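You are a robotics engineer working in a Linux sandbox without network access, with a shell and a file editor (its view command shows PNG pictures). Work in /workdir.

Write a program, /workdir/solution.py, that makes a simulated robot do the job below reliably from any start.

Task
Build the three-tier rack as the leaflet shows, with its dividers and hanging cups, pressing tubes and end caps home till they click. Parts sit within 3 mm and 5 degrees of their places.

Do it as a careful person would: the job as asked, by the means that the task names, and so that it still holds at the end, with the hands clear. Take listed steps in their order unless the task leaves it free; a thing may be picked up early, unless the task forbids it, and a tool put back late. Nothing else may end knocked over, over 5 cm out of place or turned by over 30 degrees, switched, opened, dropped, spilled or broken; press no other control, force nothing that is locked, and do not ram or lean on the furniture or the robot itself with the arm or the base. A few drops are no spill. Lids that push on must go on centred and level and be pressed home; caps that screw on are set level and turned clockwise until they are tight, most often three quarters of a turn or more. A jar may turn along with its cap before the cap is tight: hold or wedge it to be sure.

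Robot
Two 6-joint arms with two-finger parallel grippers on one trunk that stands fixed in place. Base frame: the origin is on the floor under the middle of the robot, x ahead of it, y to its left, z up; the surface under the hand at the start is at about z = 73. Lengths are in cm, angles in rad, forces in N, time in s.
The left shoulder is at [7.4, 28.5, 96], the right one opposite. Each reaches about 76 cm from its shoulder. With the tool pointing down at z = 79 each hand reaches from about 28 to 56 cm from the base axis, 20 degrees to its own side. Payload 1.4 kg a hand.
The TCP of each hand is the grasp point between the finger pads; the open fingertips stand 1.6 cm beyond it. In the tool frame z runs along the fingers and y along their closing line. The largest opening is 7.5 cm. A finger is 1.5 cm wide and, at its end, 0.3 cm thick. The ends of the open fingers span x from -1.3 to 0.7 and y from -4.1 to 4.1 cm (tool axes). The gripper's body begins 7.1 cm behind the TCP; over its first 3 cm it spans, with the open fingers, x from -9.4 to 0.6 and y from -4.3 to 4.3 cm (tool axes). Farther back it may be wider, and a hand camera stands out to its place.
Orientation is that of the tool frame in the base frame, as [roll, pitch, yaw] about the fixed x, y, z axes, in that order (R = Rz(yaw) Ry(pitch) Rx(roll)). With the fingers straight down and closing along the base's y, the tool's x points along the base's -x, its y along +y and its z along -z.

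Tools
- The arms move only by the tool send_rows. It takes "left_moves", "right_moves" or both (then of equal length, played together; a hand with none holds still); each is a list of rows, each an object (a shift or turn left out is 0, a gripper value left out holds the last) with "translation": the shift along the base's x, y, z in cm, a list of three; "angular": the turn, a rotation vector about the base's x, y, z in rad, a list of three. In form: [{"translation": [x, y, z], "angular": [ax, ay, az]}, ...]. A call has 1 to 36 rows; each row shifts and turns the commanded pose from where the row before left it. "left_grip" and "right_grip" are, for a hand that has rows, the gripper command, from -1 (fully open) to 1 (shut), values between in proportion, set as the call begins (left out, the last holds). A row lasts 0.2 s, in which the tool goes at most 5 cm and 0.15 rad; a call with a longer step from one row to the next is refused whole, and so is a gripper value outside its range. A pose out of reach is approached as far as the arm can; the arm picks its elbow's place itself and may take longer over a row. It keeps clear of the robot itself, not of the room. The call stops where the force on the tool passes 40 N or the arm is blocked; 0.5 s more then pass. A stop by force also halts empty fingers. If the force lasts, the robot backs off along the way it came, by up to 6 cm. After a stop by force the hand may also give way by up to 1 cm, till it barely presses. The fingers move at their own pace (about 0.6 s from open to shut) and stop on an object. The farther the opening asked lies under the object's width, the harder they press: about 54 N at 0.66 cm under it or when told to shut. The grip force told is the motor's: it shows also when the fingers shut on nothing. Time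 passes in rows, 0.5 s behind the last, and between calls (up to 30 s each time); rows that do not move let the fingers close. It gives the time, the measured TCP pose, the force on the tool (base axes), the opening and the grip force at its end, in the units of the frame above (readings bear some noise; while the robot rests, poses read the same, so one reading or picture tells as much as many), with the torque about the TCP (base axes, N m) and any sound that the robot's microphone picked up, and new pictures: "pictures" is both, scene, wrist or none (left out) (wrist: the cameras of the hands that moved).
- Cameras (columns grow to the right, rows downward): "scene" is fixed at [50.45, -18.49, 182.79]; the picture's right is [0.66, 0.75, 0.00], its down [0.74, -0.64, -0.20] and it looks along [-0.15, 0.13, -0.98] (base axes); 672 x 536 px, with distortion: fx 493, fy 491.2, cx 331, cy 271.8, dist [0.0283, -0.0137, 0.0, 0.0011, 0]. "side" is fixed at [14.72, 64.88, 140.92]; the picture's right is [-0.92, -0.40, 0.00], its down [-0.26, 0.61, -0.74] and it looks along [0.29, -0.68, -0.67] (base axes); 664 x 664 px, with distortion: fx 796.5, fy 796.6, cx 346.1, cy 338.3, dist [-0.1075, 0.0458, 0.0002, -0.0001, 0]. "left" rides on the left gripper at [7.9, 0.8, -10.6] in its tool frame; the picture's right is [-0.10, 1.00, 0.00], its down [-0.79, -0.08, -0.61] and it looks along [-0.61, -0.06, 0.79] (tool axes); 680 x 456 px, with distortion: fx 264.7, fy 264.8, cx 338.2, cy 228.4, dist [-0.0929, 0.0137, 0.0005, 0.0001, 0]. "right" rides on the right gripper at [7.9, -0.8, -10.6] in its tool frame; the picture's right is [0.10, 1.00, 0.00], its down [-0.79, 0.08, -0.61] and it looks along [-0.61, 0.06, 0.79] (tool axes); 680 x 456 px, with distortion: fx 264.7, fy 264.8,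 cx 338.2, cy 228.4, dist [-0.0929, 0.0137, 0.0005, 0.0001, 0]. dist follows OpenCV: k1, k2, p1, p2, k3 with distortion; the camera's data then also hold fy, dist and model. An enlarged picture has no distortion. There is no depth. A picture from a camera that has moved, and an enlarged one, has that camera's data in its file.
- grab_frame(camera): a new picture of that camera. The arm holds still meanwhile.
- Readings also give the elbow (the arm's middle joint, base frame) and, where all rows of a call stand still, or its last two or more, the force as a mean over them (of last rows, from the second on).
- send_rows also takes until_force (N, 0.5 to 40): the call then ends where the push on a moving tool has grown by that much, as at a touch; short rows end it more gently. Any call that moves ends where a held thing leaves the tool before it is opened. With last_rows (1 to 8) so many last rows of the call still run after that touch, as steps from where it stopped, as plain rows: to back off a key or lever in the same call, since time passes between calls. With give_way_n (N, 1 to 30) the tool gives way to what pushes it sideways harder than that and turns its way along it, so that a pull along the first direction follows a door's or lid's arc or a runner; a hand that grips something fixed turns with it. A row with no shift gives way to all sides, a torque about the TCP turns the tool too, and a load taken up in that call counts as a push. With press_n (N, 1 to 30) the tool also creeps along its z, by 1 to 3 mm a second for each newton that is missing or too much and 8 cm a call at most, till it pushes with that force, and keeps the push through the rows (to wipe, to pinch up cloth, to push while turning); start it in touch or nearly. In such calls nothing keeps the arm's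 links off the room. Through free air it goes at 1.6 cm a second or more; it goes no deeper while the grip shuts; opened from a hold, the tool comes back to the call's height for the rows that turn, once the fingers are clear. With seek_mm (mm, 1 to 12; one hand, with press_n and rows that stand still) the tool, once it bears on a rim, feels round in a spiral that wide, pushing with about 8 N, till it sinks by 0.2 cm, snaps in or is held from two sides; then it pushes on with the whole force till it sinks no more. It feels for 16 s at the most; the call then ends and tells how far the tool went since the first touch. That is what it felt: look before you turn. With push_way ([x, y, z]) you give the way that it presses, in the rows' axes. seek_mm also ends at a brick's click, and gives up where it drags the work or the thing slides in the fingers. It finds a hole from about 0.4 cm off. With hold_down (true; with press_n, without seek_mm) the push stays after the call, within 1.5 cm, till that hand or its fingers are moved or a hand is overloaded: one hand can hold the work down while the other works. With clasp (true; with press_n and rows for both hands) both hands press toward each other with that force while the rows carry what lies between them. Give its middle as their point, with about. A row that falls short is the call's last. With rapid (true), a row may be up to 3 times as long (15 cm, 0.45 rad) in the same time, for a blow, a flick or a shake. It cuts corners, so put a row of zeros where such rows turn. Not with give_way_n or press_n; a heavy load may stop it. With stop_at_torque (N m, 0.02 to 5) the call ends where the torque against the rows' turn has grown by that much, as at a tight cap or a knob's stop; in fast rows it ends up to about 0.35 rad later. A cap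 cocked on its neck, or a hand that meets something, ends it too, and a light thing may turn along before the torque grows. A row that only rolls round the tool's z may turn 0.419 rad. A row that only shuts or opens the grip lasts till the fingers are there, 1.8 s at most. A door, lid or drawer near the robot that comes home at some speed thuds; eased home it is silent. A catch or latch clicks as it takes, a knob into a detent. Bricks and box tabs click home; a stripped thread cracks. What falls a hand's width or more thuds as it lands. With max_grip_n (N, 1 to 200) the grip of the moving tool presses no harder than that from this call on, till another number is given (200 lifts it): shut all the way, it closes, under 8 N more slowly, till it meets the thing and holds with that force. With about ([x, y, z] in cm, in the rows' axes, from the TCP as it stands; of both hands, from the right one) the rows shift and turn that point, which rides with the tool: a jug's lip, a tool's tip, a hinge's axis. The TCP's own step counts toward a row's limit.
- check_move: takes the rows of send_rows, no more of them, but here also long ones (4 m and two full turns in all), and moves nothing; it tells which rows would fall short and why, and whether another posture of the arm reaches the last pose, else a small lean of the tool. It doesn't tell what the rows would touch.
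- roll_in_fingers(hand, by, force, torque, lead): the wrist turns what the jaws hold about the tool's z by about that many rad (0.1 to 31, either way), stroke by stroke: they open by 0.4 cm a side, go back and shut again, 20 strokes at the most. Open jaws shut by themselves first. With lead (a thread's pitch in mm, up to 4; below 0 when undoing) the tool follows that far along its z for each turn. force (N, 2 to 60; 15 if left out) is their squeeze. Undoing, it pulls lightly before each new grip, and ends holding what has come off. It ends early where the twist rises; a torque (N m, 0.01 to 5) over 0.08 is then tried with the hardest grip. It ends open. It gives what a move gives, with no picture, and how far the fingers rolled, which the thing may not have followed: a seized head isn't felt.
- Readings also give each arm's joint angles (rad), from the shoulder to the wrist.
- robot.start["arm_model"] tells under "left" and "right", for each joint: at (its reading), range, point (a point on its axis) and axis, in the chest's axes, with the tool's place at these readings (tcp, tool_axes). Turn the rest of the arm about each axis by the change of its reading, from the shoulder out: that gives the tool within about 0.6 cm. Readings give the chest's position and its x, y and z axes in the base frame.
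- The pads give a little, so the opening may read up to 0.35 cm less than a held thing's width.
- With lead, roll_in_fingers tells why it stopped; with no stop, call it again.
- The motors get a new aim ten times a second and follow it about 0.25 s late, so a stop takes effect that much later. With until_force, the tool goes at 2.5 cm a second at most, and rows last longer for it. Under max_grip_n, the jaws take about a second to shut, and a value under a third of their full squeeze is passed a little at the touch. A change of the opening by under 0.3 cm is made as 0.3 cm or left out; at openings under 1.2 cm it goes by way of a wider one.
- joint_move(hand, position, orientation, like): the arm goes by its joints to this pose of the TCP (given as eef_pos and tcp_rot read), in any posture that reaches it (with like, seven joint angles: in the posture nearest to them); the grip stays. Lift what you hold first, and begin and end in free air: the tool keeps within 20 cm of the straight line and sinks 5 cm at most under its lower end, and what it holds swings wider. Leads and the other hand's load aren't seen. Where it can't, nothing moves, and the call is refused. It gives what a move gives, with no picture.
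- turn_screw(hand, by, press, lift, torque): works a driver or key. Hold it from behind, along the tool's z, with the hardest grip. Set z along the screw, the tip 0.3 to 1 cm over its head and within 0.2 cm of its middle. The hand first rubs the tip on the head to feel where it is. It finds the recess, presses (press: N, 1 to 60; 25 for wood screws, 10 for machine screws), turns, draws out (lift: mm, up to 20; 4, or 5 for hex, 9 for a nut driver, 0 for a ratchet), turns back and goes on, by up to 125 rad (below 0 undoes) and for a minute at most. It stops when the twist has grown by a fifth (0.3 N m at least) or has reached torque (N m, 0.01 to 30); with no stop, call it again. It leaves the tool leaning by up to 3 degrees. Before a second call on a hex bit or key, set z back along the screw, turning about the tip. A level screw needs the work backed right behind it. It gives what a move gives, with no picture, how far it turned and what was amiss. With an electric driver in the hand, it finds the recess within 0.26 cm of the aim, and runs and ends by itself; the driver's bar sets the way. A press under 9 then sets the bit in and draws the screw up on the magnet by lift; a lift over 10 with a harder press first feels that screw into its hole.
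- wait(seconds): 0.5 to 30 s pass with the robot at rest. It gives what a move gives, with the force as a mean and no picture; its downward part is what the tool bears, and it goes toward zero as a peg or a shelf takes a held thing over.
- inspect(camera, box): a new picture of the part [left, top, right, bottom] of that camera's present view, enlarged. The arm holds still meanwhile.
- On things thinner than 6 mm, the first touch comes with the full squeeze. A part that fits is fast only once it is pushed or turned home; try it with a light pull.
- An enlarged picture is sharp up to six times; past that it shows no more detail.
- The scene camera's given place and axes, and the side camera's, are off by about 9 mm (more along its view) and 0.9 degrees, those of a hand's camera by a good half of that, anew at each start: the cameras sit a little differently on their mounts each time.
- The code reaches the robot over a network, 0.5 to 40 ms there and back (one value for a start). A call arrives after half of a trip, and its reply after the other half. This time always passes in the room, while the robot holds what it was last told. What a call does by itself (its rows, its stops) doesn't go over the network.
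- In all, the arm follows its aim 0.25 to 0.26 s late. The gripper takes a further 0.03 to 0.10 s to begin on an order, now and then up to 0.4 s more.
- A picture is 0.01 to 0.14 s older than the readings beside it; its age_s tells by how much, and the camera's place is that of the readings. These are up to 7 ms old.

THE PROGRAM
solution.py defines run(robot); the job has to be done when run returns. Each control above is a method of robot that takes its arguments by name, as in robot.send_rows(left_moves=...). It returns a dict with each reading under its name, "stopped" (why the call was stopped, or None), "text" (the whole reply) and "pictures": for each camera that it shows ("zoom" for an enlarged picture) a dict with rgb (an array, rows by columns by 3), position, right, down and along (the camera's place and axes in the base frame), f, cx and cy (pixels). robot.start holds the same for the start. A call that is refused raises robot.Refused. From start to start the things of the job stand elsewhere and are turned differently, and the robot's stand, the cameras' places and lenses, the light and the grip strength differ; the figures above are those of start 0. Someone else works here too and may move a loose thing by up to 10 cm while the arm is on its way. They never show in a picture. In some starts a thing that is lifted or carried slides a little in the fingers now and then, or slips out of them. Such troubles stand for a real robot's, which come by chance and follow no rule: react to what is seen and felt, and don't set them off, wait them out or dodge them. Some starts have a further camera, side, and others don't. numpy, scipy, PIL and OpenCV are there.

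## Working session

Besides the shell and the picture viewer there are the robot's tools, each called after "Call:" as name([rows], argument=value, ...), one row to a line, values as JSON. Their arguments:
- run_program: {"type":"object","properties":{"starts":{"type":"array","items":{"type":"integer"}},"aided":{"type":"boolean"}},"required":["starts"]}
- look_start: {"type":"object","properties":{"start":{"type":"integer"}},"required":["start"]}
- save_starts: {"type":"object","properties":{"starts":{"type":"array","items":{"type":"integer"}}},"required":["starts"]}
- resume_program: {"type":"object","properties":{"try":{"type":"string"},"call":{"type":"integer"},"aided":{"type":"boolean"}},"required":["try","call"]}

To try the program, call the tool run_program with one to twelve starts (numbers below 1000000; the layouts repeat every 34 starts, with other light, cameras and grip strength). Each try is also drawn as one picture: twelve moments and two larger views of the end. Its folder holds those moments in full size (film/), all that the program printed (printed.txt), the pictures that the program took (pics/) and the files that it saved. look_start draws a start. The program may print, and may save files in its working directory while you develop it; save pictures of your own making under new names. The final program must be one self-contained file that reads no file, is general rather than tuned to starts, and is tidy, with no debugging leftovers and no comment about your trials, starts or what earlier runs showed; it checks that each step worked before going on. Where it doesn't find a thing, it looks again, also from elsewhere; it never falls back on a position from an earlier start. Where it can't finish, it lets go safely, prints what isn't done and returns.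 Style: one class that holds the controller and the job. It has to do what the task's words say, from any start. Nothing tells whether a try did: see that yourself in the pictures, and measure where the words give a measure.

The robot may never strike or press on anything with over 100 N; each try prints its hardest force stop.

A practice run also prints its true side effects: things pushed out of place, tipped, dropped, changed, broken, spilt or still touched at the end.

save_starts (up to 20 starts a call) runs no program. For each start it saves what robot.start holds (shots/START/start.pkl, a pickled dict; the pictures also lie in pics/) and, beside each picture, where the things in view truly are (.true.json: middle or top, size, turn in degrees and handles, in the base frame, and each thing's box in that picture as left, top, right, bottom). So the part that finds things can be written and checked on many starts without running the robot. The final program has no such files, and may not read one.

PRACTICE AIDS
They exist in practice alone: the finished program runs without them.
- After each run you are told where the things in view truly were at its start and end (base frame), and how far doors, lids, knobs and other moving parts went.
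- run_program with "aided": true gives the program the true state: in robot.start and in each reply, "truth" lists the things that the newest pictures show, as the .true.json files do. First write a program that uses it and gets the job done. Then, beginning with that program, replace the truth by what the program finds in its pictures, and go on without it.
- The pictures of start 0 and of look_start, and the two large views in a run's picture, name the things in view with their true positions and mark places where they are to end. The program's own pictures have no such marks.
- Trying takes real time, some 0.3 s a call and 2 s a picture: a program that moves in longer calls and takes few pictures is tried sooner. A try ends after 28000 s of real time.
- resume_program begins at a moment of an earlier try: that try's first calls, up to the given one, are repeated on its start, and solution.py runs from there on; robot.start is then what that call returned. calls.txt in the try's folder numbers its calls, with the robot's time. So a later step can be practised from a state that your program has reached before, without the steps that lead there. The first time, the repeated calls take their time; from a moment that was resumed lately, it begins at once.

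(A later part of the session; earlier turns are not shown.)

```bash
cd /workdir; ls -R runs/003_start7 | head -50; cut -c1-600 runs/003_start7/printed.txt | head -30; cat runs/003_start7/calls.txt
```

```text
runs/003_start7:
calls.txt
film
film.png
pics
printed.txt
solution.py

runs/003_start7/film:
00_0s.png
01_0s.png
02_0s.png
03_0s.png
04_0s.png
05_0s.png
06_0s.png
07_0s.png
08_0s.png
09_0s.png
10_0s.png
11_0s.png

runs/003_start7/pics:
000_left.json
000_left.png
000_right.json
000_right.png
000_scene.json
000_scene.png
000_side.json
000_side.png
001_zoom.json
001_zoom.png
002_zoom.json
002_zoom.png
003_zoom.json
003_zoom.png
004_zoom.json
004_zoom.png
005_zoom.json
005_zoom.png
006_zoom.json
006_zoom.png
007_zoom.json
007_zoom.png
008_zoom.json
008_zoom.png
009_zoom.json
009_zoom.png
/workdir/runs/003_start7 3.13.15 (main, Aug  5 2026, 12:25:43) [GCC 15.3.0] ['.link', 'solution.py', 'printed.txt', 'pics']
['Refused', 'start']
leaf {'position': array([  7.77,   1.47, 179.45]), 'right': array([ 0.0851, -0.9964,  0.    ]), 'down': array([-0.9271, -0.0792, -0.3665]), 'along': array([ 0.3651,  0.0312, -0.9304]), 'f': 1480.6, 'cx': 283.1, 'cy': 680.3, 'age_s': 0.136, 'rgb': (538, 672, 3)} None 1.2535302639007568
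dict_keys(['stopped', 'text', '2.81 times; it has an f, cx and cy of its own', 'truth', 'pictures'])
2.81 times; it has an f, cx and cy of its own
l0 {'position': array([  7.77,   1.47, 179.45]), 'right': array([ 0.0851, -0.9964,  0.    ]), 'down': array([-0.9271, -0.0792, -0.3665]), 'along': array([ 0.3651,  0.0312, -0.9304]), 'f': 2960.1, 'cx': 532.1, 'cy': 1274.9, 'age_s': 0.122, 'rgb': (538, 672, 3)} None 1.9914793968200684
l1 {'position': array([  7.77,   1.47, 179.45]), 'right': array([ 0.0851, -0.9964,  0.    ]), 'down': array([-0.9271, -0.0792, -0.3665]), 'along': array([ 0.3651,  0.0312, -0.9304]), 'f': 2966.1, 'cx': -50.2, 'cy': 1231.4, 'age_s': 0.119, 'rgb': (538, 672, 3)} None 2.6574532985687256
l2 {'position': array([  7.77,   1.47, 179.45]), 'right': array([ 0.0851, -0.9964,  0.    ]), 'down': array([-0.9271, -0.0792, -0.3665]), 'along': array([ 0.3651,  0.0312, -0.9304]), 'f': 2956.1, 'cx': 531.8, 'cy': 882.5, 'age_s': 0.139, 'rgb': (538, 672, 3)} None 3.3417842388153076
l3 {'position': array([  7.77,   1.47, 179.45]), 'right': array([ 0.0851, -0.9964,  0.    ]), 'down': array([-0.9271, -0.0792, -0.3665]), 'along': array([ 0.3651,  0.0312, -0.9304]), 'f': 2962.1, 'cx': -22.3, 'cy': 855.3, 'age_s': 0.125, 'rgb': (538, 672, 3)} None 4.045513153076172
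tray {'position': array([  7.77,   1.47, 179.45]), 'right': array([ 0.0851, -0.9964,  0.    ]), 'down': array([-0.9271, -0.0792, -0.3665]), 'along': array([ 0.3651,  0.0312, -0.9304]), 'f': 2826.4, 'cx': 202.4, 'cy': 332.0, 'age_s': 0.122, 'rgb': (538, 672, 3)} None 4.798881769180298
caps {'position': array([  7.77,   1.47, 179.45]), 'right': array([ 0.0851, -0.9964,  0.    ]), 'down': array([-0.9271, -0.0792, -0.3665]), 'along': array([ 0.3651,  0.0312, -0.9304]), 'f': 2573.2, 'cx': -484.5, 'cy': 301.8, 'age_s': 0.142, 'rgb': (538, 672, 3)} None 5.562582015991211
cups {'position': array([  7.77,   1.47, 179.45]), 'right': array([ 0.0851, -0.9964,  0.    ]), 'down': array([-0.9271, -0.0792, -0.3665]), 'along': array([ 0.3651,  0.0312, -0.9304]), 'f': 2731.3, 'cx': 160.4, 'cy': -266.5, 'age_s': 0.128, 'rgb': (538, 672, 3)} None 6.263329029083252
div {'position': array([  7.77,   1.47, 179.45]), 'right': array([ 0.0851, -0.9964,  0.    ]), 'down': array([-0.9271, -0.0792, -0.3665]), 'along': array([ 0.3651,  0.0312, -0.9304]), 'f': 2569.4, 'cx': 875.7, 'cy': 399.6, 'age_s': 0.125, 'rgb': (538, 672, 3)} None 7.060568809509277
[{'name': 'cream rack tray', 'centre': [50.8, 0.0, 75.4], 'size': [20.3, 11.0, 3.6], 'yaw': -98.0, 'tilt': 0, 'foot_top_z': [73.6, 77.2]}, {'name': 'green rack tray', 'centre': [32.0, 28.4, 75.4], 'size': [20.3, 11.0, 3.6], 'yaw': -90.0, 'tilt': 0, 'foot_top_z': [73.6, 77.2]}, {'name': 'pink rack tray', 'centre': [31.7, -36.8, 75.4], 'size': [20.3, 11.0, 3.6], 'yaw': -78.0, 'tilt': 0, 'foot_top_z': [73.6, 77.2]}, {'name': 'yellow tray divider', 'centre': [46.0, 35.2, 76.2], 'size': [0.4, 10.3, 4.0], 'yaw': -90.0, 'tilt': 0, 'foot_top_z': [74.2, 78.2]}, {'name': 'yellow tray divider', 'centre':
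1 0.1 s inspect
2 0.1 s inspect
3 0.1 s inspect
4 0.1 s inspect
5 0.1 s inspect
6 0.2 s inspect
7 0.2 s inspect
8 0.2 s inspect
9 0.2 s inspect
```

```bash
cd /workdir; cat > dev/grid.py <<'E'
import cv2,sys,numpy as np
# grid.py out ncols scale files...
out=sys.argv[1]; n=int(sys.argv[2]); sc=float(sys.argv[3]); ims=[cv2.imread(f) for f in sys.argv[4:]]
ims=[cv2.resize(i,None,fx=sc,fy=sc,interpolation=cv2.INTER_AREA if sc<1 else cv2.INTER_CUBIC) for i in ims]
h=max(i.shape[0] for i in ims); w=max(i.shape[1] for i in ims)
L=[]
for i,f in zip(ims,sys.argv[4:]):
    c=np.zeros((h,w,3),np.uint8); c[:i.shape[0],:i.shape[1]]=i; cv2.putText(c,f.split('/')[-1][:-4],(3,14),0,0.45,(0,255,255),1); L.append(c)
while len(L)%n: L.append(np.zeros((h,w,3),np.uint8))
cv2.imwrite(out,np.vstack([np.hstack(L[i:i+n]) for i in range(0,len(L),n)]))
E
P=runs/003_start7/pics; python3 dev/grid.py dev/g.png 2 1.3 $P/00[2345]_zoom.png;  python3 dev/grid.py dev/g2.png 2 1 $P/00[6789]_zoom.png
```

```text
(no output)
```

View /workdir/dev/g.png

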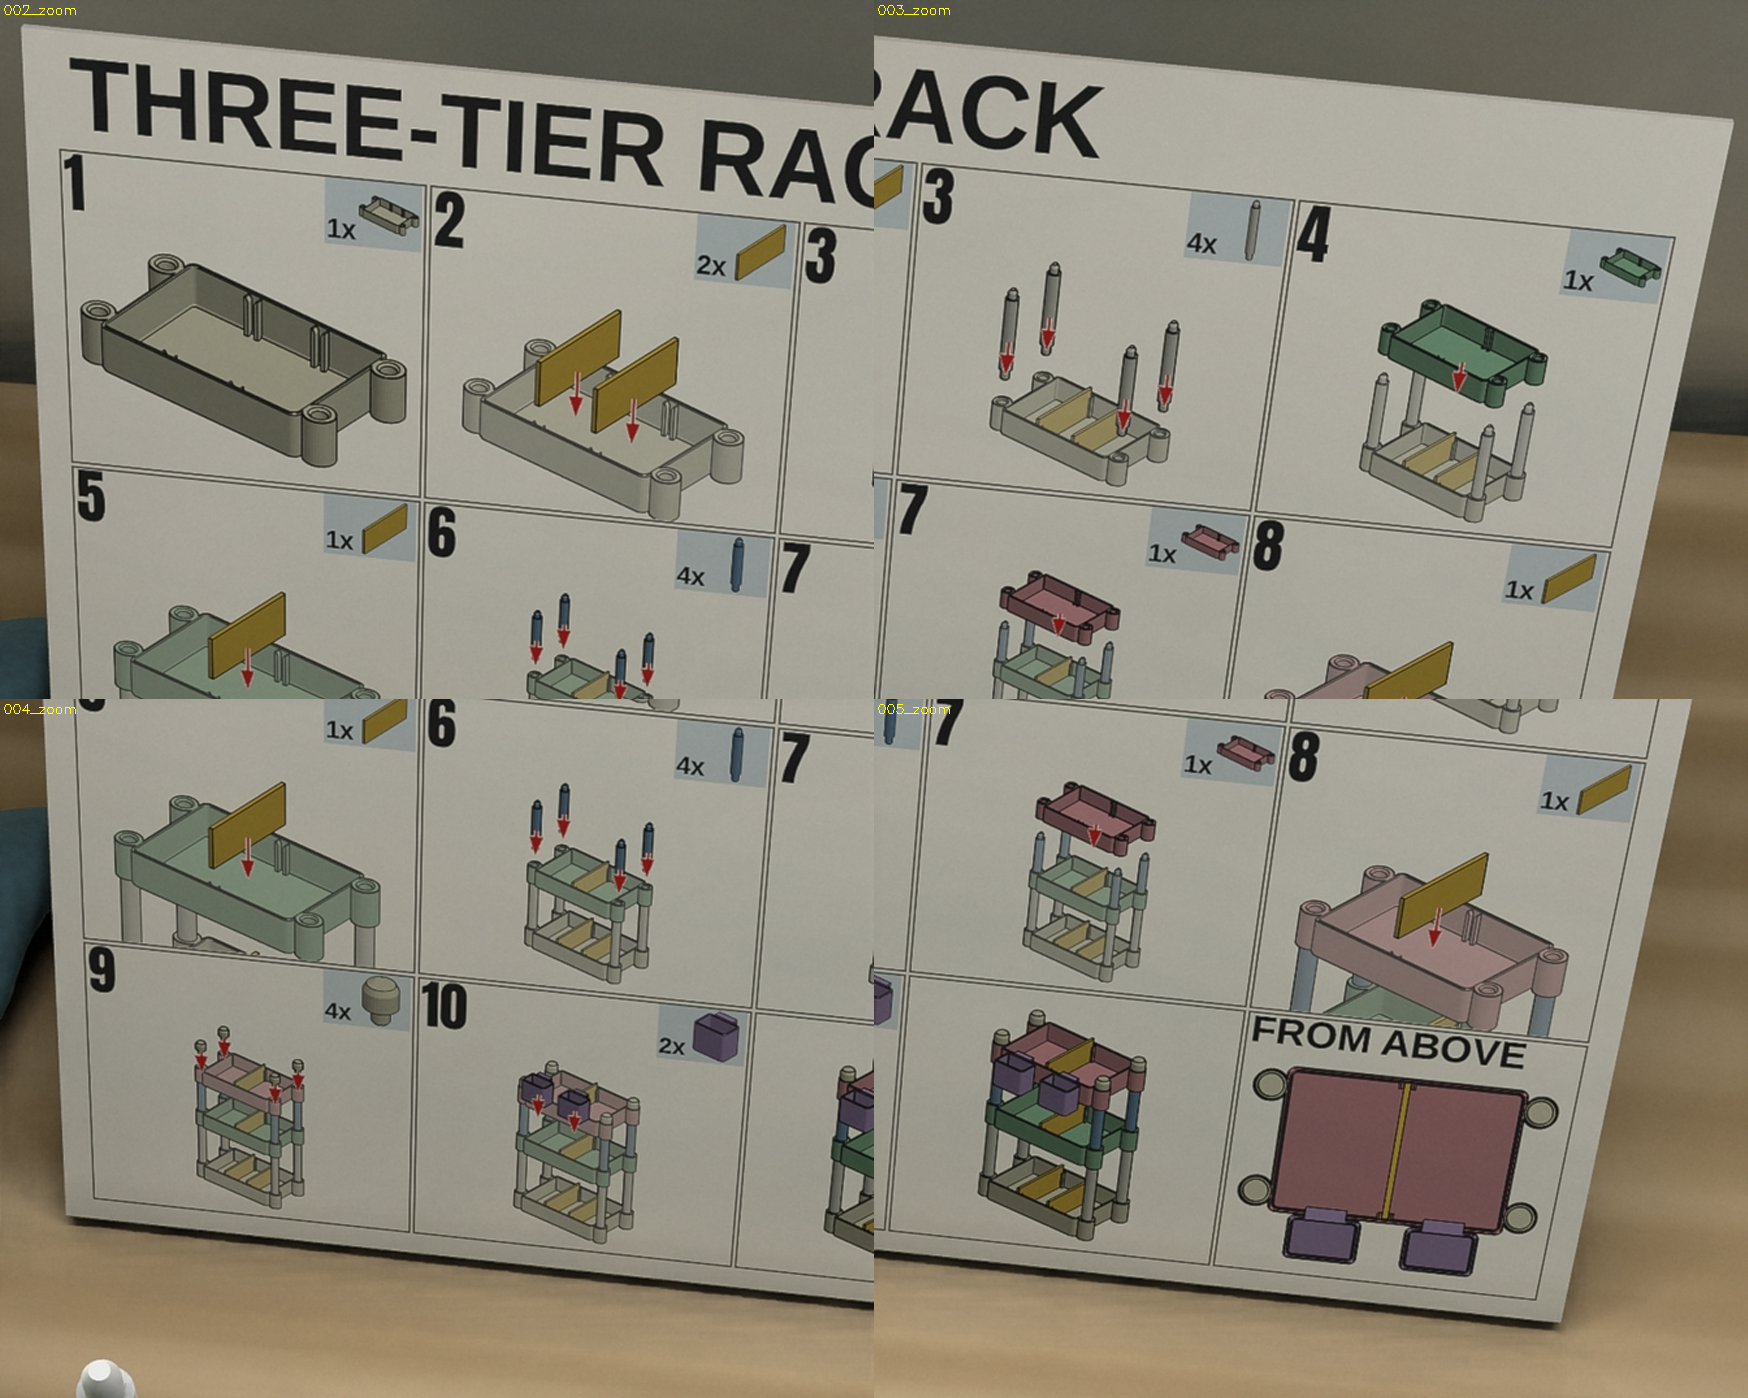

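View /workdir/dev/g2.png

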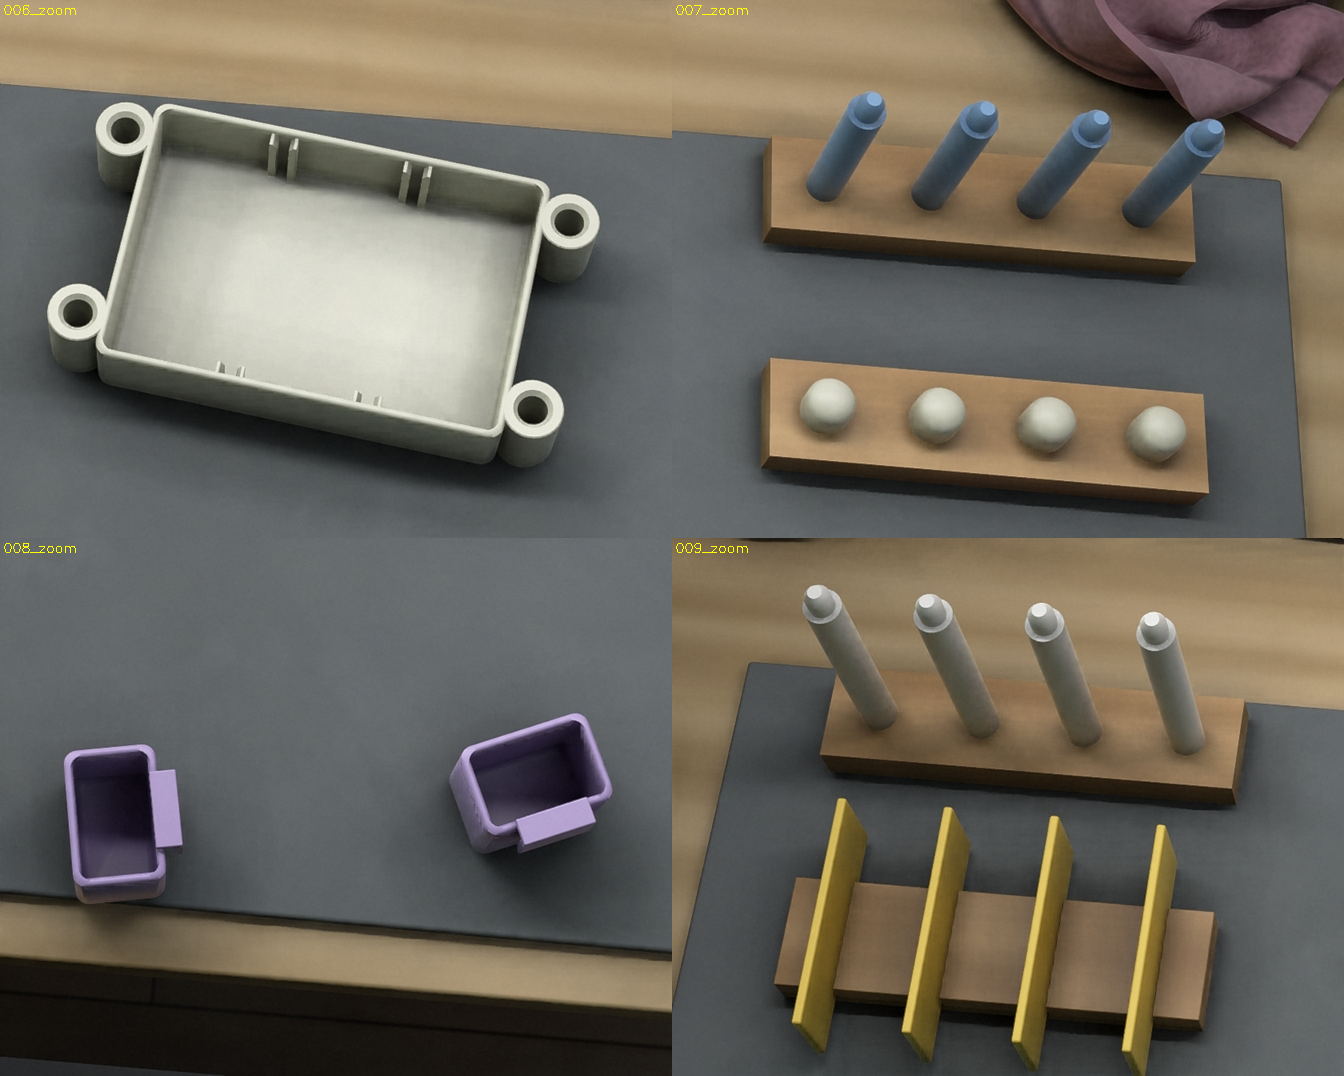

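View /workdir/runs/003_start7/film.png

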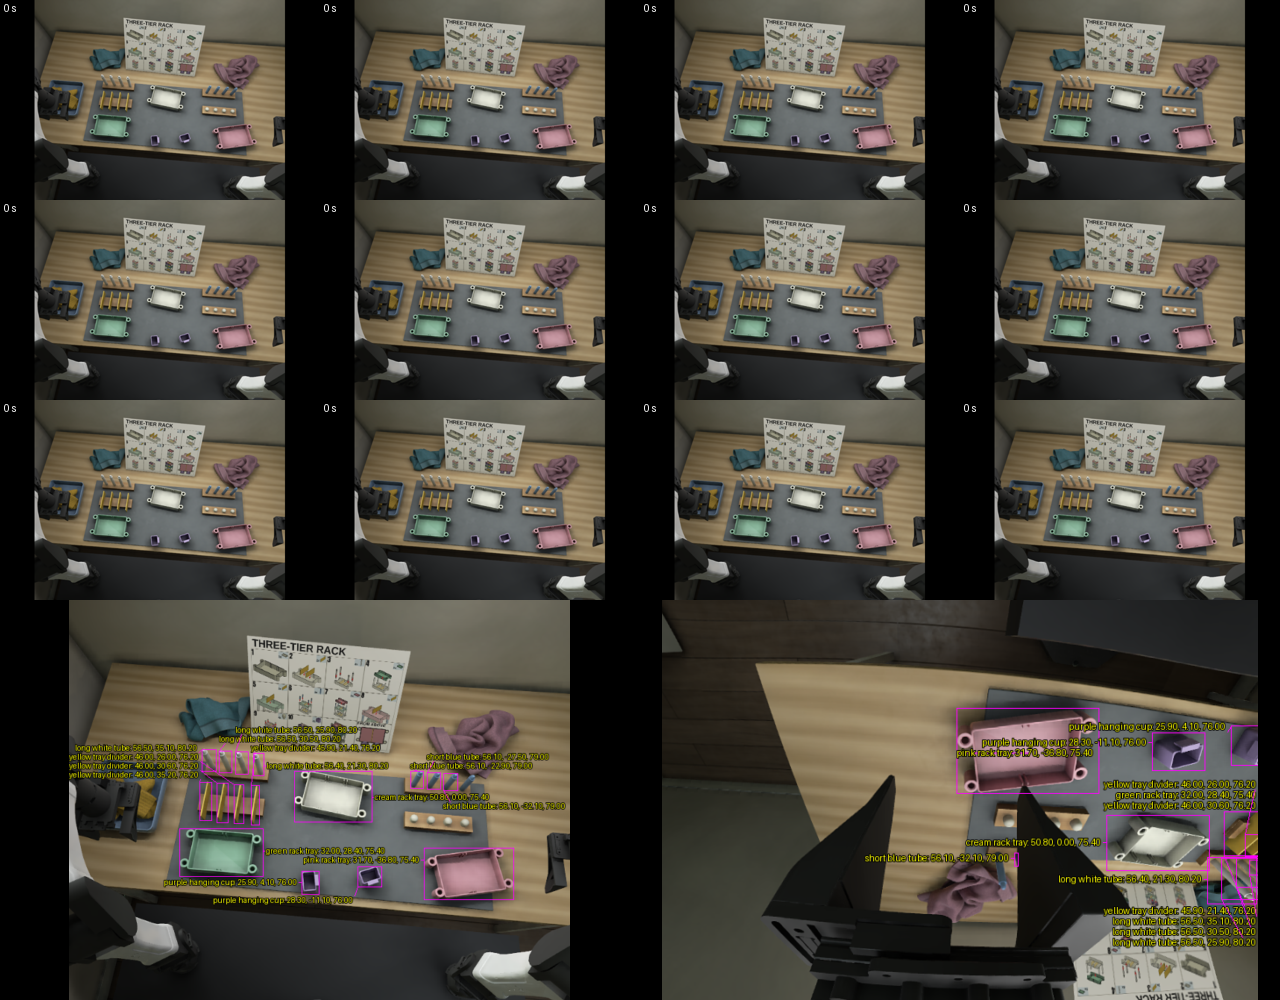

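Call:
look_start(start=8)

```text
time_s: 0.0
left_eef_pos: [34.96, 18.3, 95.89]
left_tcp_rot: [3.136, 0.001, 3.14]
left_wrist_force: [0.0, 0.1, 0.9]
left_torque: [0.0, -0.01, 0.02]
left_width: 7.49
left_gripper_force: 0.1
left_joint angles: [0.339, 0.316, 0.0, 1.543, 1.286, 1.576, 0.339]
left_elbow: [15.6, 26.6, 121.1]
right_eef_pos: [26.17, -45.98, 100.93]
right_tcp_rot: [-3.126, 0.0, 3.14]
right_wrist_force: [-0.4, 0.2, -0.3]
right_torque: [0.0, 0.0, -0.01]
right_width: 7.49
right_gripper_force: 0.0
right_joint angles: [-0.571, 0.077, 0.0, 1.628, 1.428, 1.583, -0.569]
right_elbow: [9.4, -32.2, 122.28]
chest position: [-0.0, -0.0, 96.0]
chest axes: [[1.0, 0.0, 0.0], [0.0, 1.0, 0.0], [0.0, 0.0, 1.0]]
pictures: runs/004_start8/pics/000_scene.png, runs/004_start8/pics/000_right.png, runs/004_start8/pics/000_left.png, runs/004_start8/pics/000_side.png
```

```bash
cd /workdir
cat > dev/kin.py <<'E'
import numpy as np
from scipy.spatial.transform import Rotation as Rot
def rv(v): return Rot.from_rotvec(v).as_matrix()
def lg(R): return Rot.from_matrix(R).as_rotvec()
def pose(R,p):
    T=np.eye(4); T[:3,:3]=R; T[:3,3]=p; return T
def inv(T):
    return pose(T[:3,:3].T,-T[:3,:3].T@T[:3,3])
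J=[0,1,3,4,5,6]
class Kin:
    def __init__(s,m,chest):
        s.at=np.array(m['at'])[J]; s.rng=np.array(m['range'])[J]
        s.pt=np.array(m['point'])[J]+chest; s.ax=np.array(m['axis'])[J]; s.ax/=np.linalg.norm(s.ax,axis=1)[:,None]
        s.T0=pose(Rot.from_matrix(np.array(m['tool_axes']).T).as_matrix(),np.array(m['tcp'])+chest)
    def fk(s,q,jac=False):
        T=np.eye(4); P=[];A=[]
        for i in range(6):
            P.append(T[:3,:3]@s.pt[i]+T[:3,3]);A.append(T[:3,:3]@s.ax[i])
            R=rv(s.ax[i]*(q[i]-s.at[i])); T=T@pose(R,s.pt[i]-R@s.pt[i])
        T=T@s.T0
        if jac:
            P=np.array(P);A=np.array(A)
            return T,np.vstack([np.cross(A,T[:3,3]-P).T,A.T]),P
        return T
    def ik(s,T,q):
        q=q.copy()
        for k in range(60):
            F,Jc,_=s.fk(q,True)
            e=np.r_[T[:3,3]-F[:3,3],20*lg(T[:3,:3]@F[:3,:3].T)]
            if np.linalg.norm(e)<1e-3: break
            Jc[3:]*=20
            d=np.linalg.solve(Jc.T@Jc+1.0*np.eye(6),Jc.T@e)
            q=np.clip(q+d/max(1,np.abs(d).max()/0.3),s.rng[:,0],s.rng[:,1])
        return q,np.linalg.norm(e)
def toolR(yaw,tilt,side=0):
    return Rot.from_euler('ZYX',[yaw,-tilt,side],degrees=True).as_matrix()@np.diag([-1.,1,-1])
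E
cat > dev/k1.py <<'E'
import pickle,sys; sys.path.insert(0,'dev')
from kin import *
np.set_printoptions(precision=3,suppress=True,linewidth=150)
for s in [0,1,5,8]:
    st=pickle.load(open(f'shots/{s}/start.pkl','rb'))
    for h in ['left','right']:
        k=Kin(st['arm_model'][h],np.array([0,0,96.]))
        T,Jc,P=k.fk(np.zeros(6),True)
        if s==0: print(h,T,'\n',P,'\n',Jc[3:].T)
        else: print(h,T[:3,3],lg(T[:3,:3]))
st=pickle.load(open(f'shots/0/start.pkl','rb'))
k=Kin(st['arm_model']['left'],np.array([0,0,96.]))
for tilt in [-20,0,15,30,45,60,90]:
  print('tilt',tilt)
  for z in [75,78,85,95,103,110,118]:
    ok=[r for r in range(10,80,2) if k.ik(pose(toolR(0,tilt),[6+r,30,z]),np.array([0,.3,1.5,1.0,1.57,0]))[1]<0.05]
    print('  z',z,(min(ok),max(ok)) if ok else None,end='')
  print()
E
python3 dev/k1.py
```

```text
left [[  1.      0.      0.      6.404]
 [  0.      0.     -1.     13.37 ]
 [ -0.      1.      0.    154.3  ]
 [  0.      0.      0.      1.   ]] 
 [[  6.     30.     91.91 ]
 [  7.996  29.999  96.   ]
 [  7.998  29.992 122.404]
 [  2.005  29.994 146.905]
 [ -1.94   29.998 154.299]
 [  2.001  26.462 154.303]] 
 [[ 0.  0. -1.]
 [-0.  1.  0.]
 [-0.  1. -0.]
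 [-0.  1.  0.]
 [-1. -0. -0.]
 [-0.  1. -0.]]
right [[  1.     -0.     -0.      6.399]
 [  0.     -0.      1.    -13.375]
 [ -0.     -1.     -0.    154.307]
 [  0.      0.      0.      1.   ]] 
 [[  6.    -30.     91.91 ]
 [  8.003 -29.999  96.   ]
 [  8.004 -29.999 122.397]
 [  1.999 -29.995 146.898]
 [ -1.951 -29.998 154.305]
 [  2.006 -26.474 154.303]] 
 [[ 0.  0.  1.]
 [-0.  1.  0.]
 [-0.  1.  0.]
 [-0.  1.  0.]
 [ 1.  0. -0.]
 [-0.  1. -0.]]
left [  6.4    13.372 154.298] [1.571 0.    0.   ]
right [  6.387 -13.37  154.298] [-1.571 -0.    -0.   ]
left [  6.386  13.37  154.29 ] [ 1.571 -0.    -0.   ]
right [  6.397 -13.371 154.295] [-1.571 -0.    -0.   ]
left [  6.386  13.364 154.299] [ 1.571 -0.    -0.   ]
right [  6.404 -13.36  154.292] [-1.571 -0.    -0.   ]
tilt -20
  z 75 (10, 40)  z 78 (10, 40)  z 85 (10, 36)  z 95 (10, 26)  z 103 None  z 110 None  z 118 None
tilt 0
  z 75 (10, 48)  z 78 (10, 48)  z 85 (10, 46)  z 95 (10, 40)  z 103 (18, 26)  z 110 None  z 118 None
tilt 15
  z 75 (12, 54)  z 78 (10, 54)  z 85 (10, 52)  z 95 (10, 50)  z 103 (10, 42)  z 110 None  z 118 None
tilt 30
  z 75 (20, 60)  z 78 (18, 60)  z 85 (10, 60)  z 95 (10, 56)  z 103 (10, 52)  z 110 (12, 46)  z 118 None
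tilt 45
  z 75 (26, 66)  z 78 (26, 66)  z 85 (14, 66)  z 95 (10, 62)  z 103 (10, 58)  z 110 (10, 54)  z 118 (14, 44)
tilt 60
  z 75 (34, 72)  z 78 (30, 72)  z 85 (28, 72)  z 95 (16, 70)  z 103 (10, 66)  z 110 (10, 62)  z 118 (10, 54)
tilt 90
  z 75 (60, 74)  z 78 (58, 74)  z 85 (54, 76)  z 95 (34, 76)  z 103 (24, 76)  z 110 (18, 74)  z 118 (10, 70)
```

```bash
cd /workdir; cat > dev/rb.py <<'E'
import numpy as np, time, pickle
from kin import *
np.set_printoptions(precision=3,suppress=True,linewidth=170)
class RB:
    def __init__(s,robot):
        s.robot=robot; s.r=robot.start
        s.cmd={h:s.read(h) for h in ('left','right')}
        s.log=[]
    def read(s,h):
        return pose(Rot.from_euler('xyz',s.r[h+'_tcp_rot']).as_matrix(),s.r[h+'_eef_pos'])
    def rows(s,A,B,step=3.0,ang=0.12,n=None):
        d=B[:3,3]-A[:3,3]; w=lg(B[:3,:3]@A[:3,:3].T)
        n=n or max(1,int(np.ceil(max(np.linalg.norm(d)/step,np.linalg.norm(w)/ang))))
        return [{'translation':list(d/n),'angular':list(w/n)}]*n
    def go(s,h,T,step=3.0,ang=0.12,hold=0,n=None,frm=None,**kw):
        t=time.time()
        rows=s.rows(s.cmd[h] if frm is None else frm,T,step,ang,n)+[{'translation':[0,0,0]}]*hold
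        for i in range(0,len(rows),36):
            s.r=s.robot.send_rows(**{h+'_moves':rows[i:i+36]},**kw)
        s.cmd[h]=T.copy(); s.rep(h,'go %.2fs n=%d'%(time.time()-t,len(rows)))
        return s.r
    def rep(s,h,tag=''):
        M=s.read(h); T=s.cmd[h]
        print(tag,h,'t',s.r['time_s'],'cmd',T[:3,3],'err',M[:3,3]-T[:3,3],'rot',np.degrees(lg(M[:3,:3]@T[:3,:3].T)),'F',s.r[h+'_wrist_force'],'w',s.r[h+'_width'],s.r['stopped'])
    def snap(s,cam,box=None,tag=''):
        r=s.robot.inspect(camera=cam,box=box) if box is not None else s.robot.grab_frame(camera=cam)
        p=list(r['pictures'].values())[0]
        s.log.append(dict(tag=tag,cam=cam,box=box,pic=p,r={k:v for k,v in s.r.items() if k not in('pictures','text')},truth=r.get('truth')))
        return p
    def save(s): pickle.dump(s.log,open('log.pkl','wb'))
E
cat > solution.py <<'E'
import sys; sys.path.insert(0,'/workdir/dev')
from rb import *
def run(robot):
    b=RB(robot)
    h='left'
    T=pose(toolR(-30,20),[42,5,92])
    b.go(h,pose(toolR(-10,10),[36,25,98]))
    b.go(h,T)
    print(b.r['text'])
    b.go(h,T,hold=3)
    b.r=robot.wait(seconds=2); b.rep(h,'wait')
    for ax in range(3):
        for d in [.1,.1,.1,.1,.1,-.1,-.1,-.1,-.1,-.1,.5,-.5]:
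            T=T.copy(); T[ax,3]+=d; b.go(h,T)
    t=time.time(); b.snap('left'); print('grab',time.time()-t)
    t=time.time(); b.snap('left',[200,100,480,300]); print('zoom',time.time()-t)
    b.snap('side'); b.snap('scene')
    r=robot.check_move(left_moves=[{'translation':[30,0,0]}]); print(r)
    r=robot.send_rows(left_moves=[{'translation':[0,0,0]}],left_grip=1,pictures='wrist'); print(r['text'],r.keys())
    b.save()
E
```

```text
(no output)
```

Call:
run_program(starts=[7])

```text
start 7: the program ran to its end; ended at 36 s after 46 calls; force stops 0; side effects: none; picture: runs/005_start7/film.png
truly, at the start (base frame, cm): cream rack tray middle [50.8, 0.0, 75.4], turned -98.0 degrees; green rack tray middle [32.0, 28.4, 75.4], turned -90.0 degrees; pink rack tray middle [31.7, -36.8, 75.4], turned -78.0 degrees; yellow tray divider middle [46.0, 35.2, 76.2], turned -90.0 degrees; yellow tray divider middle [46.0, 30.6, 76.2], turned -90.0 degrees; yellow tray divider middle [46.0, 26.0, 76.2], turned -90.0 degrees; yellow tray divider middle [45.9, 21.4, 76.2], turned -90.0 degrees; purple hanging cup middle [25.9, 4.1, 76.0], turned -170.0 degrees; purple hanging cup middle [28.3, -11.1, 76.0], turned 112.0 degrees; long white tube middle [56.5, 35.1, 80.2], turned -90.0 degrees; long white tube middle [56.5, 30.5, 80.2], turned -90.0 degrees; long white tube middle [56.5, 25.9, 80.2], turned -90.0 degrees; long white tube middle [56.4, 21.3, 80.2], turned -90.0 degrees; short blue tube middle [56.1, -22.9, 79.0], turned -90.0 degrees; short blue tube middle [56.1, -27.5, 79.0], turned -90.0 degrees; short blue tube middle [56.1, -32.1, 79.0], turned -90.0 degrees
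truly, at the end (base frame, cm): cream rack tray middle [50.8, 0.0, 75.4], turned -98.0 degrees; green rack tray middle [32.0, 28.4, 75.4], turned -90.0 degrees; pink rack tray middle [31.7, -36.8, 75.4], turned -78.0 degrees; yellow tray divider middle [46.0, 35.2, 76.2], turned -90.0 degrees; yellow tray divider middle [46.0, 30.6, 76.2], turned -90.0 degrees; yellow tray divider middle [46.0, 26.0, 76.2], turned -90.0 degrees; yellow tray divider middle [45.9, 21.4, 76.2], turned -90.0 degrees; purple hanging cup middle [25.9, 4.1, 76.0], turned -170.0 degrees; purple hanging cup middle [28.3, -11.1, 76.0], turned 112.0 degrees; long white tube middle [56.5, 35.1, 80.2], turned -90.0 degrees; long white tube middle [56.5, 30.5, 80.2], turned -90.0 degrees; long white tube middle [56.5, 25.9, 80.2], turned -90.0 degrees; long white tube middle [56.4, 21.3, 80.2], turned -90.0 degrees; short blue tube middle [56.1, -22.9, 79.0], turned -90.0 degrees; short blue tube middle [56.1, -27.5, 79.0], turned -90.0 degrees; short blue tube middle [56.1, -32.1, 79.0], turned -90.0 degrees
7, 0.5, 0.1] w 7.51 None
go 0.63s n=1 left t 30.8 cmd [42.   5.  92.3] err [-0.04 -0.04  0.05] rot [-0.072  0.046  0.084] F [-0.8, 0.4, -0.1] w 7.51 None
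go 0.77s n=1 left t 31.5 cmd [42.   5.  92.2] err [-0.03 -0.02  0.16] rot [-0.072  0.046  0.084] F [-0.1, 0.5, -0.2] w 7.51 None
go 1.34s n=1 left t 32.3 cmd [42.   5.  92.1] err [-0.01 -0.02  0.26] rot [-0.194  0.05   0.044] F [-0.4, 0.1, 1.2] w 7.51 None
go 0.68s n=1 left t 33.0 cmd [42.  5. 92.] err [-0.01 -0.05  0.22] rot [-0.194  0.05   0.044] F [0.4, 0.8, 0.6] w 7.51 None
go 0.77s n=1 left t 33.8 cmd [42.   5.  92.5] err [-0.08  0.03 -0.05] rot [-0.015  0.145  0.084] F [4.2, -1.7, 0.7] w 7.51 None
go 0.75s n=1 left t 34.5 cmd [42.  5. 92.] err [-0.05 -0.09  0.16] rot [-0.223  0.001 -0.07 ] F [0.8, -0.6, 0.8] w 7.51 None
grab 1.242300271987915
zoom 0.8679630756378174
{'stopped': None, 'text': "left hand would fall short: row 1 (row 1: the arm can't take that pose from this posture; short by 18.4 cm and 0.0 rad; no clear posture reaches the last pose from here)", 'left hand would fall short': "row 1 (row 1: the arm can't take that pose from this posture; short by 18.4 cm and 0.0 rad; no clear posture reaches the last pose from here)", 'pictures': {}}
time_s: 35.8
left_eef_pos: [42.0, 5.0, 92.04]
left_tcp_rot: [-3.141, 0.352, 2.62]
left_wrist_force: [0.6, -0.6, 0.1]
left_mean force: [1.06, -0.63, 0.39]
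left_torque: [0.01, 0.02, -0.02]
left_width: 0.0
left_gripper_force: 34.8
left_joint angles: [0.611, 0.499, 0.0, 1.433, 0.859, 1.6, 0.084]
left_elbow: [17.99, 21.59, 119.2]
right_eef_pos: [24.56, -48.18, 99.41]
right_tcp_rot: [-3.127, 0.0, 3.141]
right_wrist_force: [0.2, 0.1, -0.6]
right_mean force: [-0.14, -0.32, -0.05]
right_torque: [0.04, 0.0, 0.0]
right_width: 7.51
right_gripper_force: 0.1
right_joint angles: [-0.665, 0.072, 0.0, 1.695, 1.367, 1.581, -0.665]
right_elbow: [9.11, -32.4, 122.3]
left joints allow a turn about the tool's z of: [2.094, -1.92]
chest position: [-0.0, 0.0, 95.99]
chest axes: [[1.0, 0.0, 0.0], [0.0, 1.0, 0.0], [0.0, 0.0, 1.0]] dict_keys(['stopped', 'text', 'time_s', 'left_eef_pos', 'left_tcp_rot', 'left_wrist_force', 'left_mean force', 'left_torque', 'left_width', 'left_gripper_force', 'left_joint angles', 'left_elbow', 'right_eef_pos', 'right_tcp_rot', 'right_wrist_force', 'right_mean force', 'right_torque', 'right_width', 'right_gripper_force', 'right_joint angles', 'right_elbow', "left joints allow a turn about the tool's z of", 'chest position', 'chest axes', 'pictures'])
```

```bash
cd /workdir; grep '^go\|^wait' runs/005_start7/printed.txt | cut -c1-170; P=runs/005_start7/pics; ls $P; python3 dev/grid.py dev/g.png 2 1 $P/00[1234]_*.png
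```

```text
go 2.18s n=8 left t 2.2 cmd [36. 25. 98.] err [-0.11  0.25 -0.03] rot [-0.296  0.141 -0.059] F [-2.7, 1.1, -2.0] w 7.51 None
go 2.48s n=8 left t 4.3 cmd [42.  5. 92.] err [0.03 0.06 0.  ] rot [-0.08   0.249  0.159] F [-4.3, 3.7, -1.6] w 7.51 None
go 1.09s n=4 left t 5.6 cmd [42.  5. 92.] err [0.01 0.05 0.02] rot [-0.08   0.249  0.159] F [-0.4, 0.7, -1.3] w 7.51 None
wait left t 8.2 cmd [42.  5. 92.] err [0.01 0.05 0.03] rot [-0.08   0.249  0.159] F [-0.8, 0.4, -0.2] w 7.51 None
go 0.71s n=1 left t 8.9 cmd [42.1  5.  92. ] err [ 0.03 -0.02  0.09] rot [-0.259  0.153  0.063] F [-0.7, 1.8, 0.1] w 7.51 None
go 0.78s n=1 left t 9.6 cmd [42.2  5.  92. ] err [-0.07 -0.03  0.1 ] rot [-0.259  0.153  0.063] F [-1.1, 0.7, -0.3] w 7.51 None
go 0.71s n=1 left t 10.3 cmd [42.3  5.  92. ] err [-0.06 -0.04  0.1 ] rot [-0.223  0.     0.102] F [-0.9, 0.3, 0.2] w 7.51 None
go 0.75s n=1 left t 11.0 cmd [42.4  5.  92. ] err [-0.08  0.04  0.11] rot [-0.251 -0.049  0.102] F [-0.7, 1.0, -0.2] w 7.51 None
go 1.43s n=1 left t 11.8 cmd [42.5  5.  92. ] err [-0.05 -0.06  0.15] rot [-0.251 -0.049  0.102] F [-1.5, 1.2, -0.7] w 7.51 None
go 0.86s n=1 left t 12.5 cmd [42.4  5.  92. ] err [ 0.03 -0.08  0.17] rot [-0.251 -0.049  0.102] F [-0.4, 0.2, 0.8] w 7.51 None
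go 0.84s n=1 left t 13.2 cmd [42.3  5.  92. ] err [ 0.05 -0.03  0.08] rot [-0.223  0.     0.044] F [2.3, -1.5, 1.1] w 7.51 None
go 0.71s n=1 left t 13.9 cmd [42.2  5.  92. ] err [ 0.03 -0.03 -0.1 ] rot [-0.051  0.298  0.045] F [0.5, -0.8, 0.7] w 7.51 None
go 0.82s n=1 left t 14.7 cmd [42.1  5.  92. ] err [ 0.    0.06 -0.14] rot [ 0.053  0.371 -0.05 ] F [1.3, -1.3, 0.8] w 7.51 None
go 0.73s n=1 left t 15.4 cmd [42.  5. 92.] err [-0.02  0.05 -0.23] rot [ 0.081  0.42  -0.05 ] F [1.5, -1.0, 1.5] w 7.51 None
go 0.78s n=1 left t 16.1 cmd [42.5  5.  92. ] err [-0.04 -0.03  0.11] rot [-0.223  0.001 -0.013] F [-1.2, 1.6, -0.2] w 7.51 None
go 1.53s n=1 left t 16.8 cmd [42.  5. 92.] err [ 0.03  0.03 -0.35] rot [ 0.157  0.443 -0.031] F [2.3, -0.8, -0.5] w 7.51 None
go 0.83s n=1 left t 17.6 cmd [42.   5.1 92. ] err [ 0.   -0.01 -0.26] rot [ 0.128  0.394 -0.031] F [1.8, -0.4, 0.1] w 7.51 None
go 0.67s n=1 left t 18.3 cmd [42.   5.2 92. ] err [-0.01 -0.12 -0.28] rot [ 0.128  0.394 -0.031] F [1.0, -0.5, 0.9] w 7.51 None
go 0.78s n=1 left t 19.0 cmd [42.   5.3 92. ] err [ 0.   -0.12 -0.18] rot [0.128 0.394 0.084] F [1.1, -0.1, 0.7] w 7.51 None
go 0.67s n=1 left t 19.7 cmd [42.   5.4 92. ] err [-0.13 -0.06 -0.2 ] rot [0.185 0.493 0.084] F [1.0, -1.4, 0.5] w 7.51 None
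go 0.88s n=1 left t 20.5 cmd [42.   5.5 92. ] err [-0.14 -0.16 -0.21] rot [0.185 0.493 0.084] F [0.1, -0.4, 0.3] w 7.51 None
go 0.93s n=1 left t 21.2 cmd [42.   5.4 92. ] err [-0.15 -0.08 -0.21] rot [0.185 0.493 0.084] F [0.8, -1.0, 1.1] w 7.51 None
go 1.34s n=1 left t 21.9 cmd [42.   5.3 92. ] err [-0.2  -0.04 -0.22] rot [ 0.185  0.493 -0.03 ] F [0.9, -0.4, -0.2] w 7.51 None
go 0.65s n=1 left t 22.6 cmd [42.   5.2 92. ] err [-0.2   0.06 -0.22] rot [ 0.185  0.493 -0.03 ] F [0.1, 0.4, -0.6] w 7.51 None
go 0.63s n=1 left t 23.4 cmd [42.   5.1 92. ] err [-0.15  0.05 -0.14] rot [ 0.071  0.294 -0.031] F [-1.9, 0.9, -1.0] w 7.51 None
go 0.73s n=1 left t 24.1 cmd [42.  5. 92.] err [-0.06  0.04  0.02] rot [-0.166  0.1   -0.07 ] F [-1.3, 1.1, 0.0] w 7.51 None
go 0.67s n=1 left t 24.8 cmd [42.   5.5 92. ] err [-0.09 -0.24 -0.14] rot [ 0.071  0.294 -0.031] F [0.8, -1.3, 0.9] w 7.51 None
go 0.80s n=1 left t 25.5 cmd [42.  5. 92.] err [-0.03  0.02  0.13] rot [-0.13  -0.053 -0.031] F [-1.3, 1.3, -0.1] w 7.51 None
go 0.76s n=1 left t 26.3 cmd [42.   5.  92.1] err [-0.05  0.05  0.03] rot [-0.072  0.046 -0.031] F [-0.5, 1.3, -1.4] w 7.51 None
go 1.34s n=1 left t 27.0 cmd [42.   5.  92.2] err [-0.05  0.05 -0.07] rot [-0.072  0.046 -0.031] F [-1.0, 1.1, -0.4] w 7.51 None
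go 0.77s n=1 left t 27.7 cmd [42.   5.  92.3] err [-0.05 -0.08  0.01] rot [-0.13  -0.053 -0.031] F [-0.2, 0.9, -0.7] w 7.51 None
go 0.90s n=1 left t 28.6 cmd [42.   5.  92.4] err [ 0.    0.1  -0.12] rot [-0.015  0.145  0.141] F [-5.2, 2.1, -1.0] w 7.51 None
go 0.65s n=1 left t 29.4 cmd [42.   5.  92.5] err [-0.05 -0.02 -0.14] rot [-0.015  0.145  0.084] F [-0.3, 0.3, -1.2] w 7.51 None
go 0.62s n=1 left t 30.1 cmd [42.   5.  92.4] err [-0.05 -0.02 -0.04] rot [-0.015  0.145  0.084] F [-0.7, 0.5, 0.1] w 7.51 None
go 0.63s n=1 left t 30.8 cmd [42.   5.  92.3] err [-0.04 -0.04  0.05] rot [-0.072  0.046  0.084] F [-0.8, 0.4, -0.1] w 7.51 None
go 0.77s n=1 left t 31.5 cmd [42.   5.  92.2] err [-0.03 -0.02  0.16] rot [-0.072  0.046  0.084] F [-0.1, 0.5, -0.2] w 7.51 None
go 1.34s n=1 left t 32.3 cmd [42.   5.  92.1] err [-0.01 -0.02  0.26] rot [-0.194  0.05   0.044] F [-0.4, 0.1, 1.2] w 7.51 None
go 0.68s n=1 left t 33.0 cmd [42.  5. 92.] err [-0.01 -0.05  0.22] rot [-0.194  0.05   0.044] F [0.4, 0.8, 0.6] w 7.51 None
go 0.77s n=1 left t 33.8 cmd [42.   5.  92.5] err [-0.08  0.03 -0.05] rot [-0.015  0.145  0.084] F [4.2, -1.7, 0.7] w 7.51 None
go 0.75s n=1 left t 34.5 cmd [42.  5. 92.] err [-0.05 -0.09  0.16] rot [-0.223  0.001 -0.07 ] F [0.8, -0.6, 0.8] w 7.51 None
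000_left.json
000_left.png
000_right.json
000_right.png
000_scene.json
000_scene.png
000_side.json
000_side.png
047_left.json
047_left.png
048_zoom.json
048_zoom.png
049_side.json
049_side.png
050_scene.json
050_scene.png
052_left.json
052_left.png[ WARN:0@0.009] global loadsave.cpp:275 findDecoder imread_('runs/005_start7/pics/00[1234]_*.png'): can't open/read file: check file path/integrity
Traceback (most recent call last):
  File "/workdir/dev/grid.py", line 4, in <module>
    ims=[cv2.resize(i,None,fx=sc,fy=sc,interpolation=cv2.INTER_AREA if sc<1 else cv2.INTER_CUBIC) for i in ims]
         ~~~~~~~~~~^^^^^^^^^^^^^^^^^^^^^^^^^^^^^^^^^^^^^^^^^^^^^^^^^^^^^^^^^^^^^^^^^^^^^^^^^^^^^^
cv2.error: OpenCV(4.12.0) /io/opencv/modules/imgproc/src/resize.cpp:4208: error: (-215:Assertion failed) !ssize.empty() in function 'resize'
```

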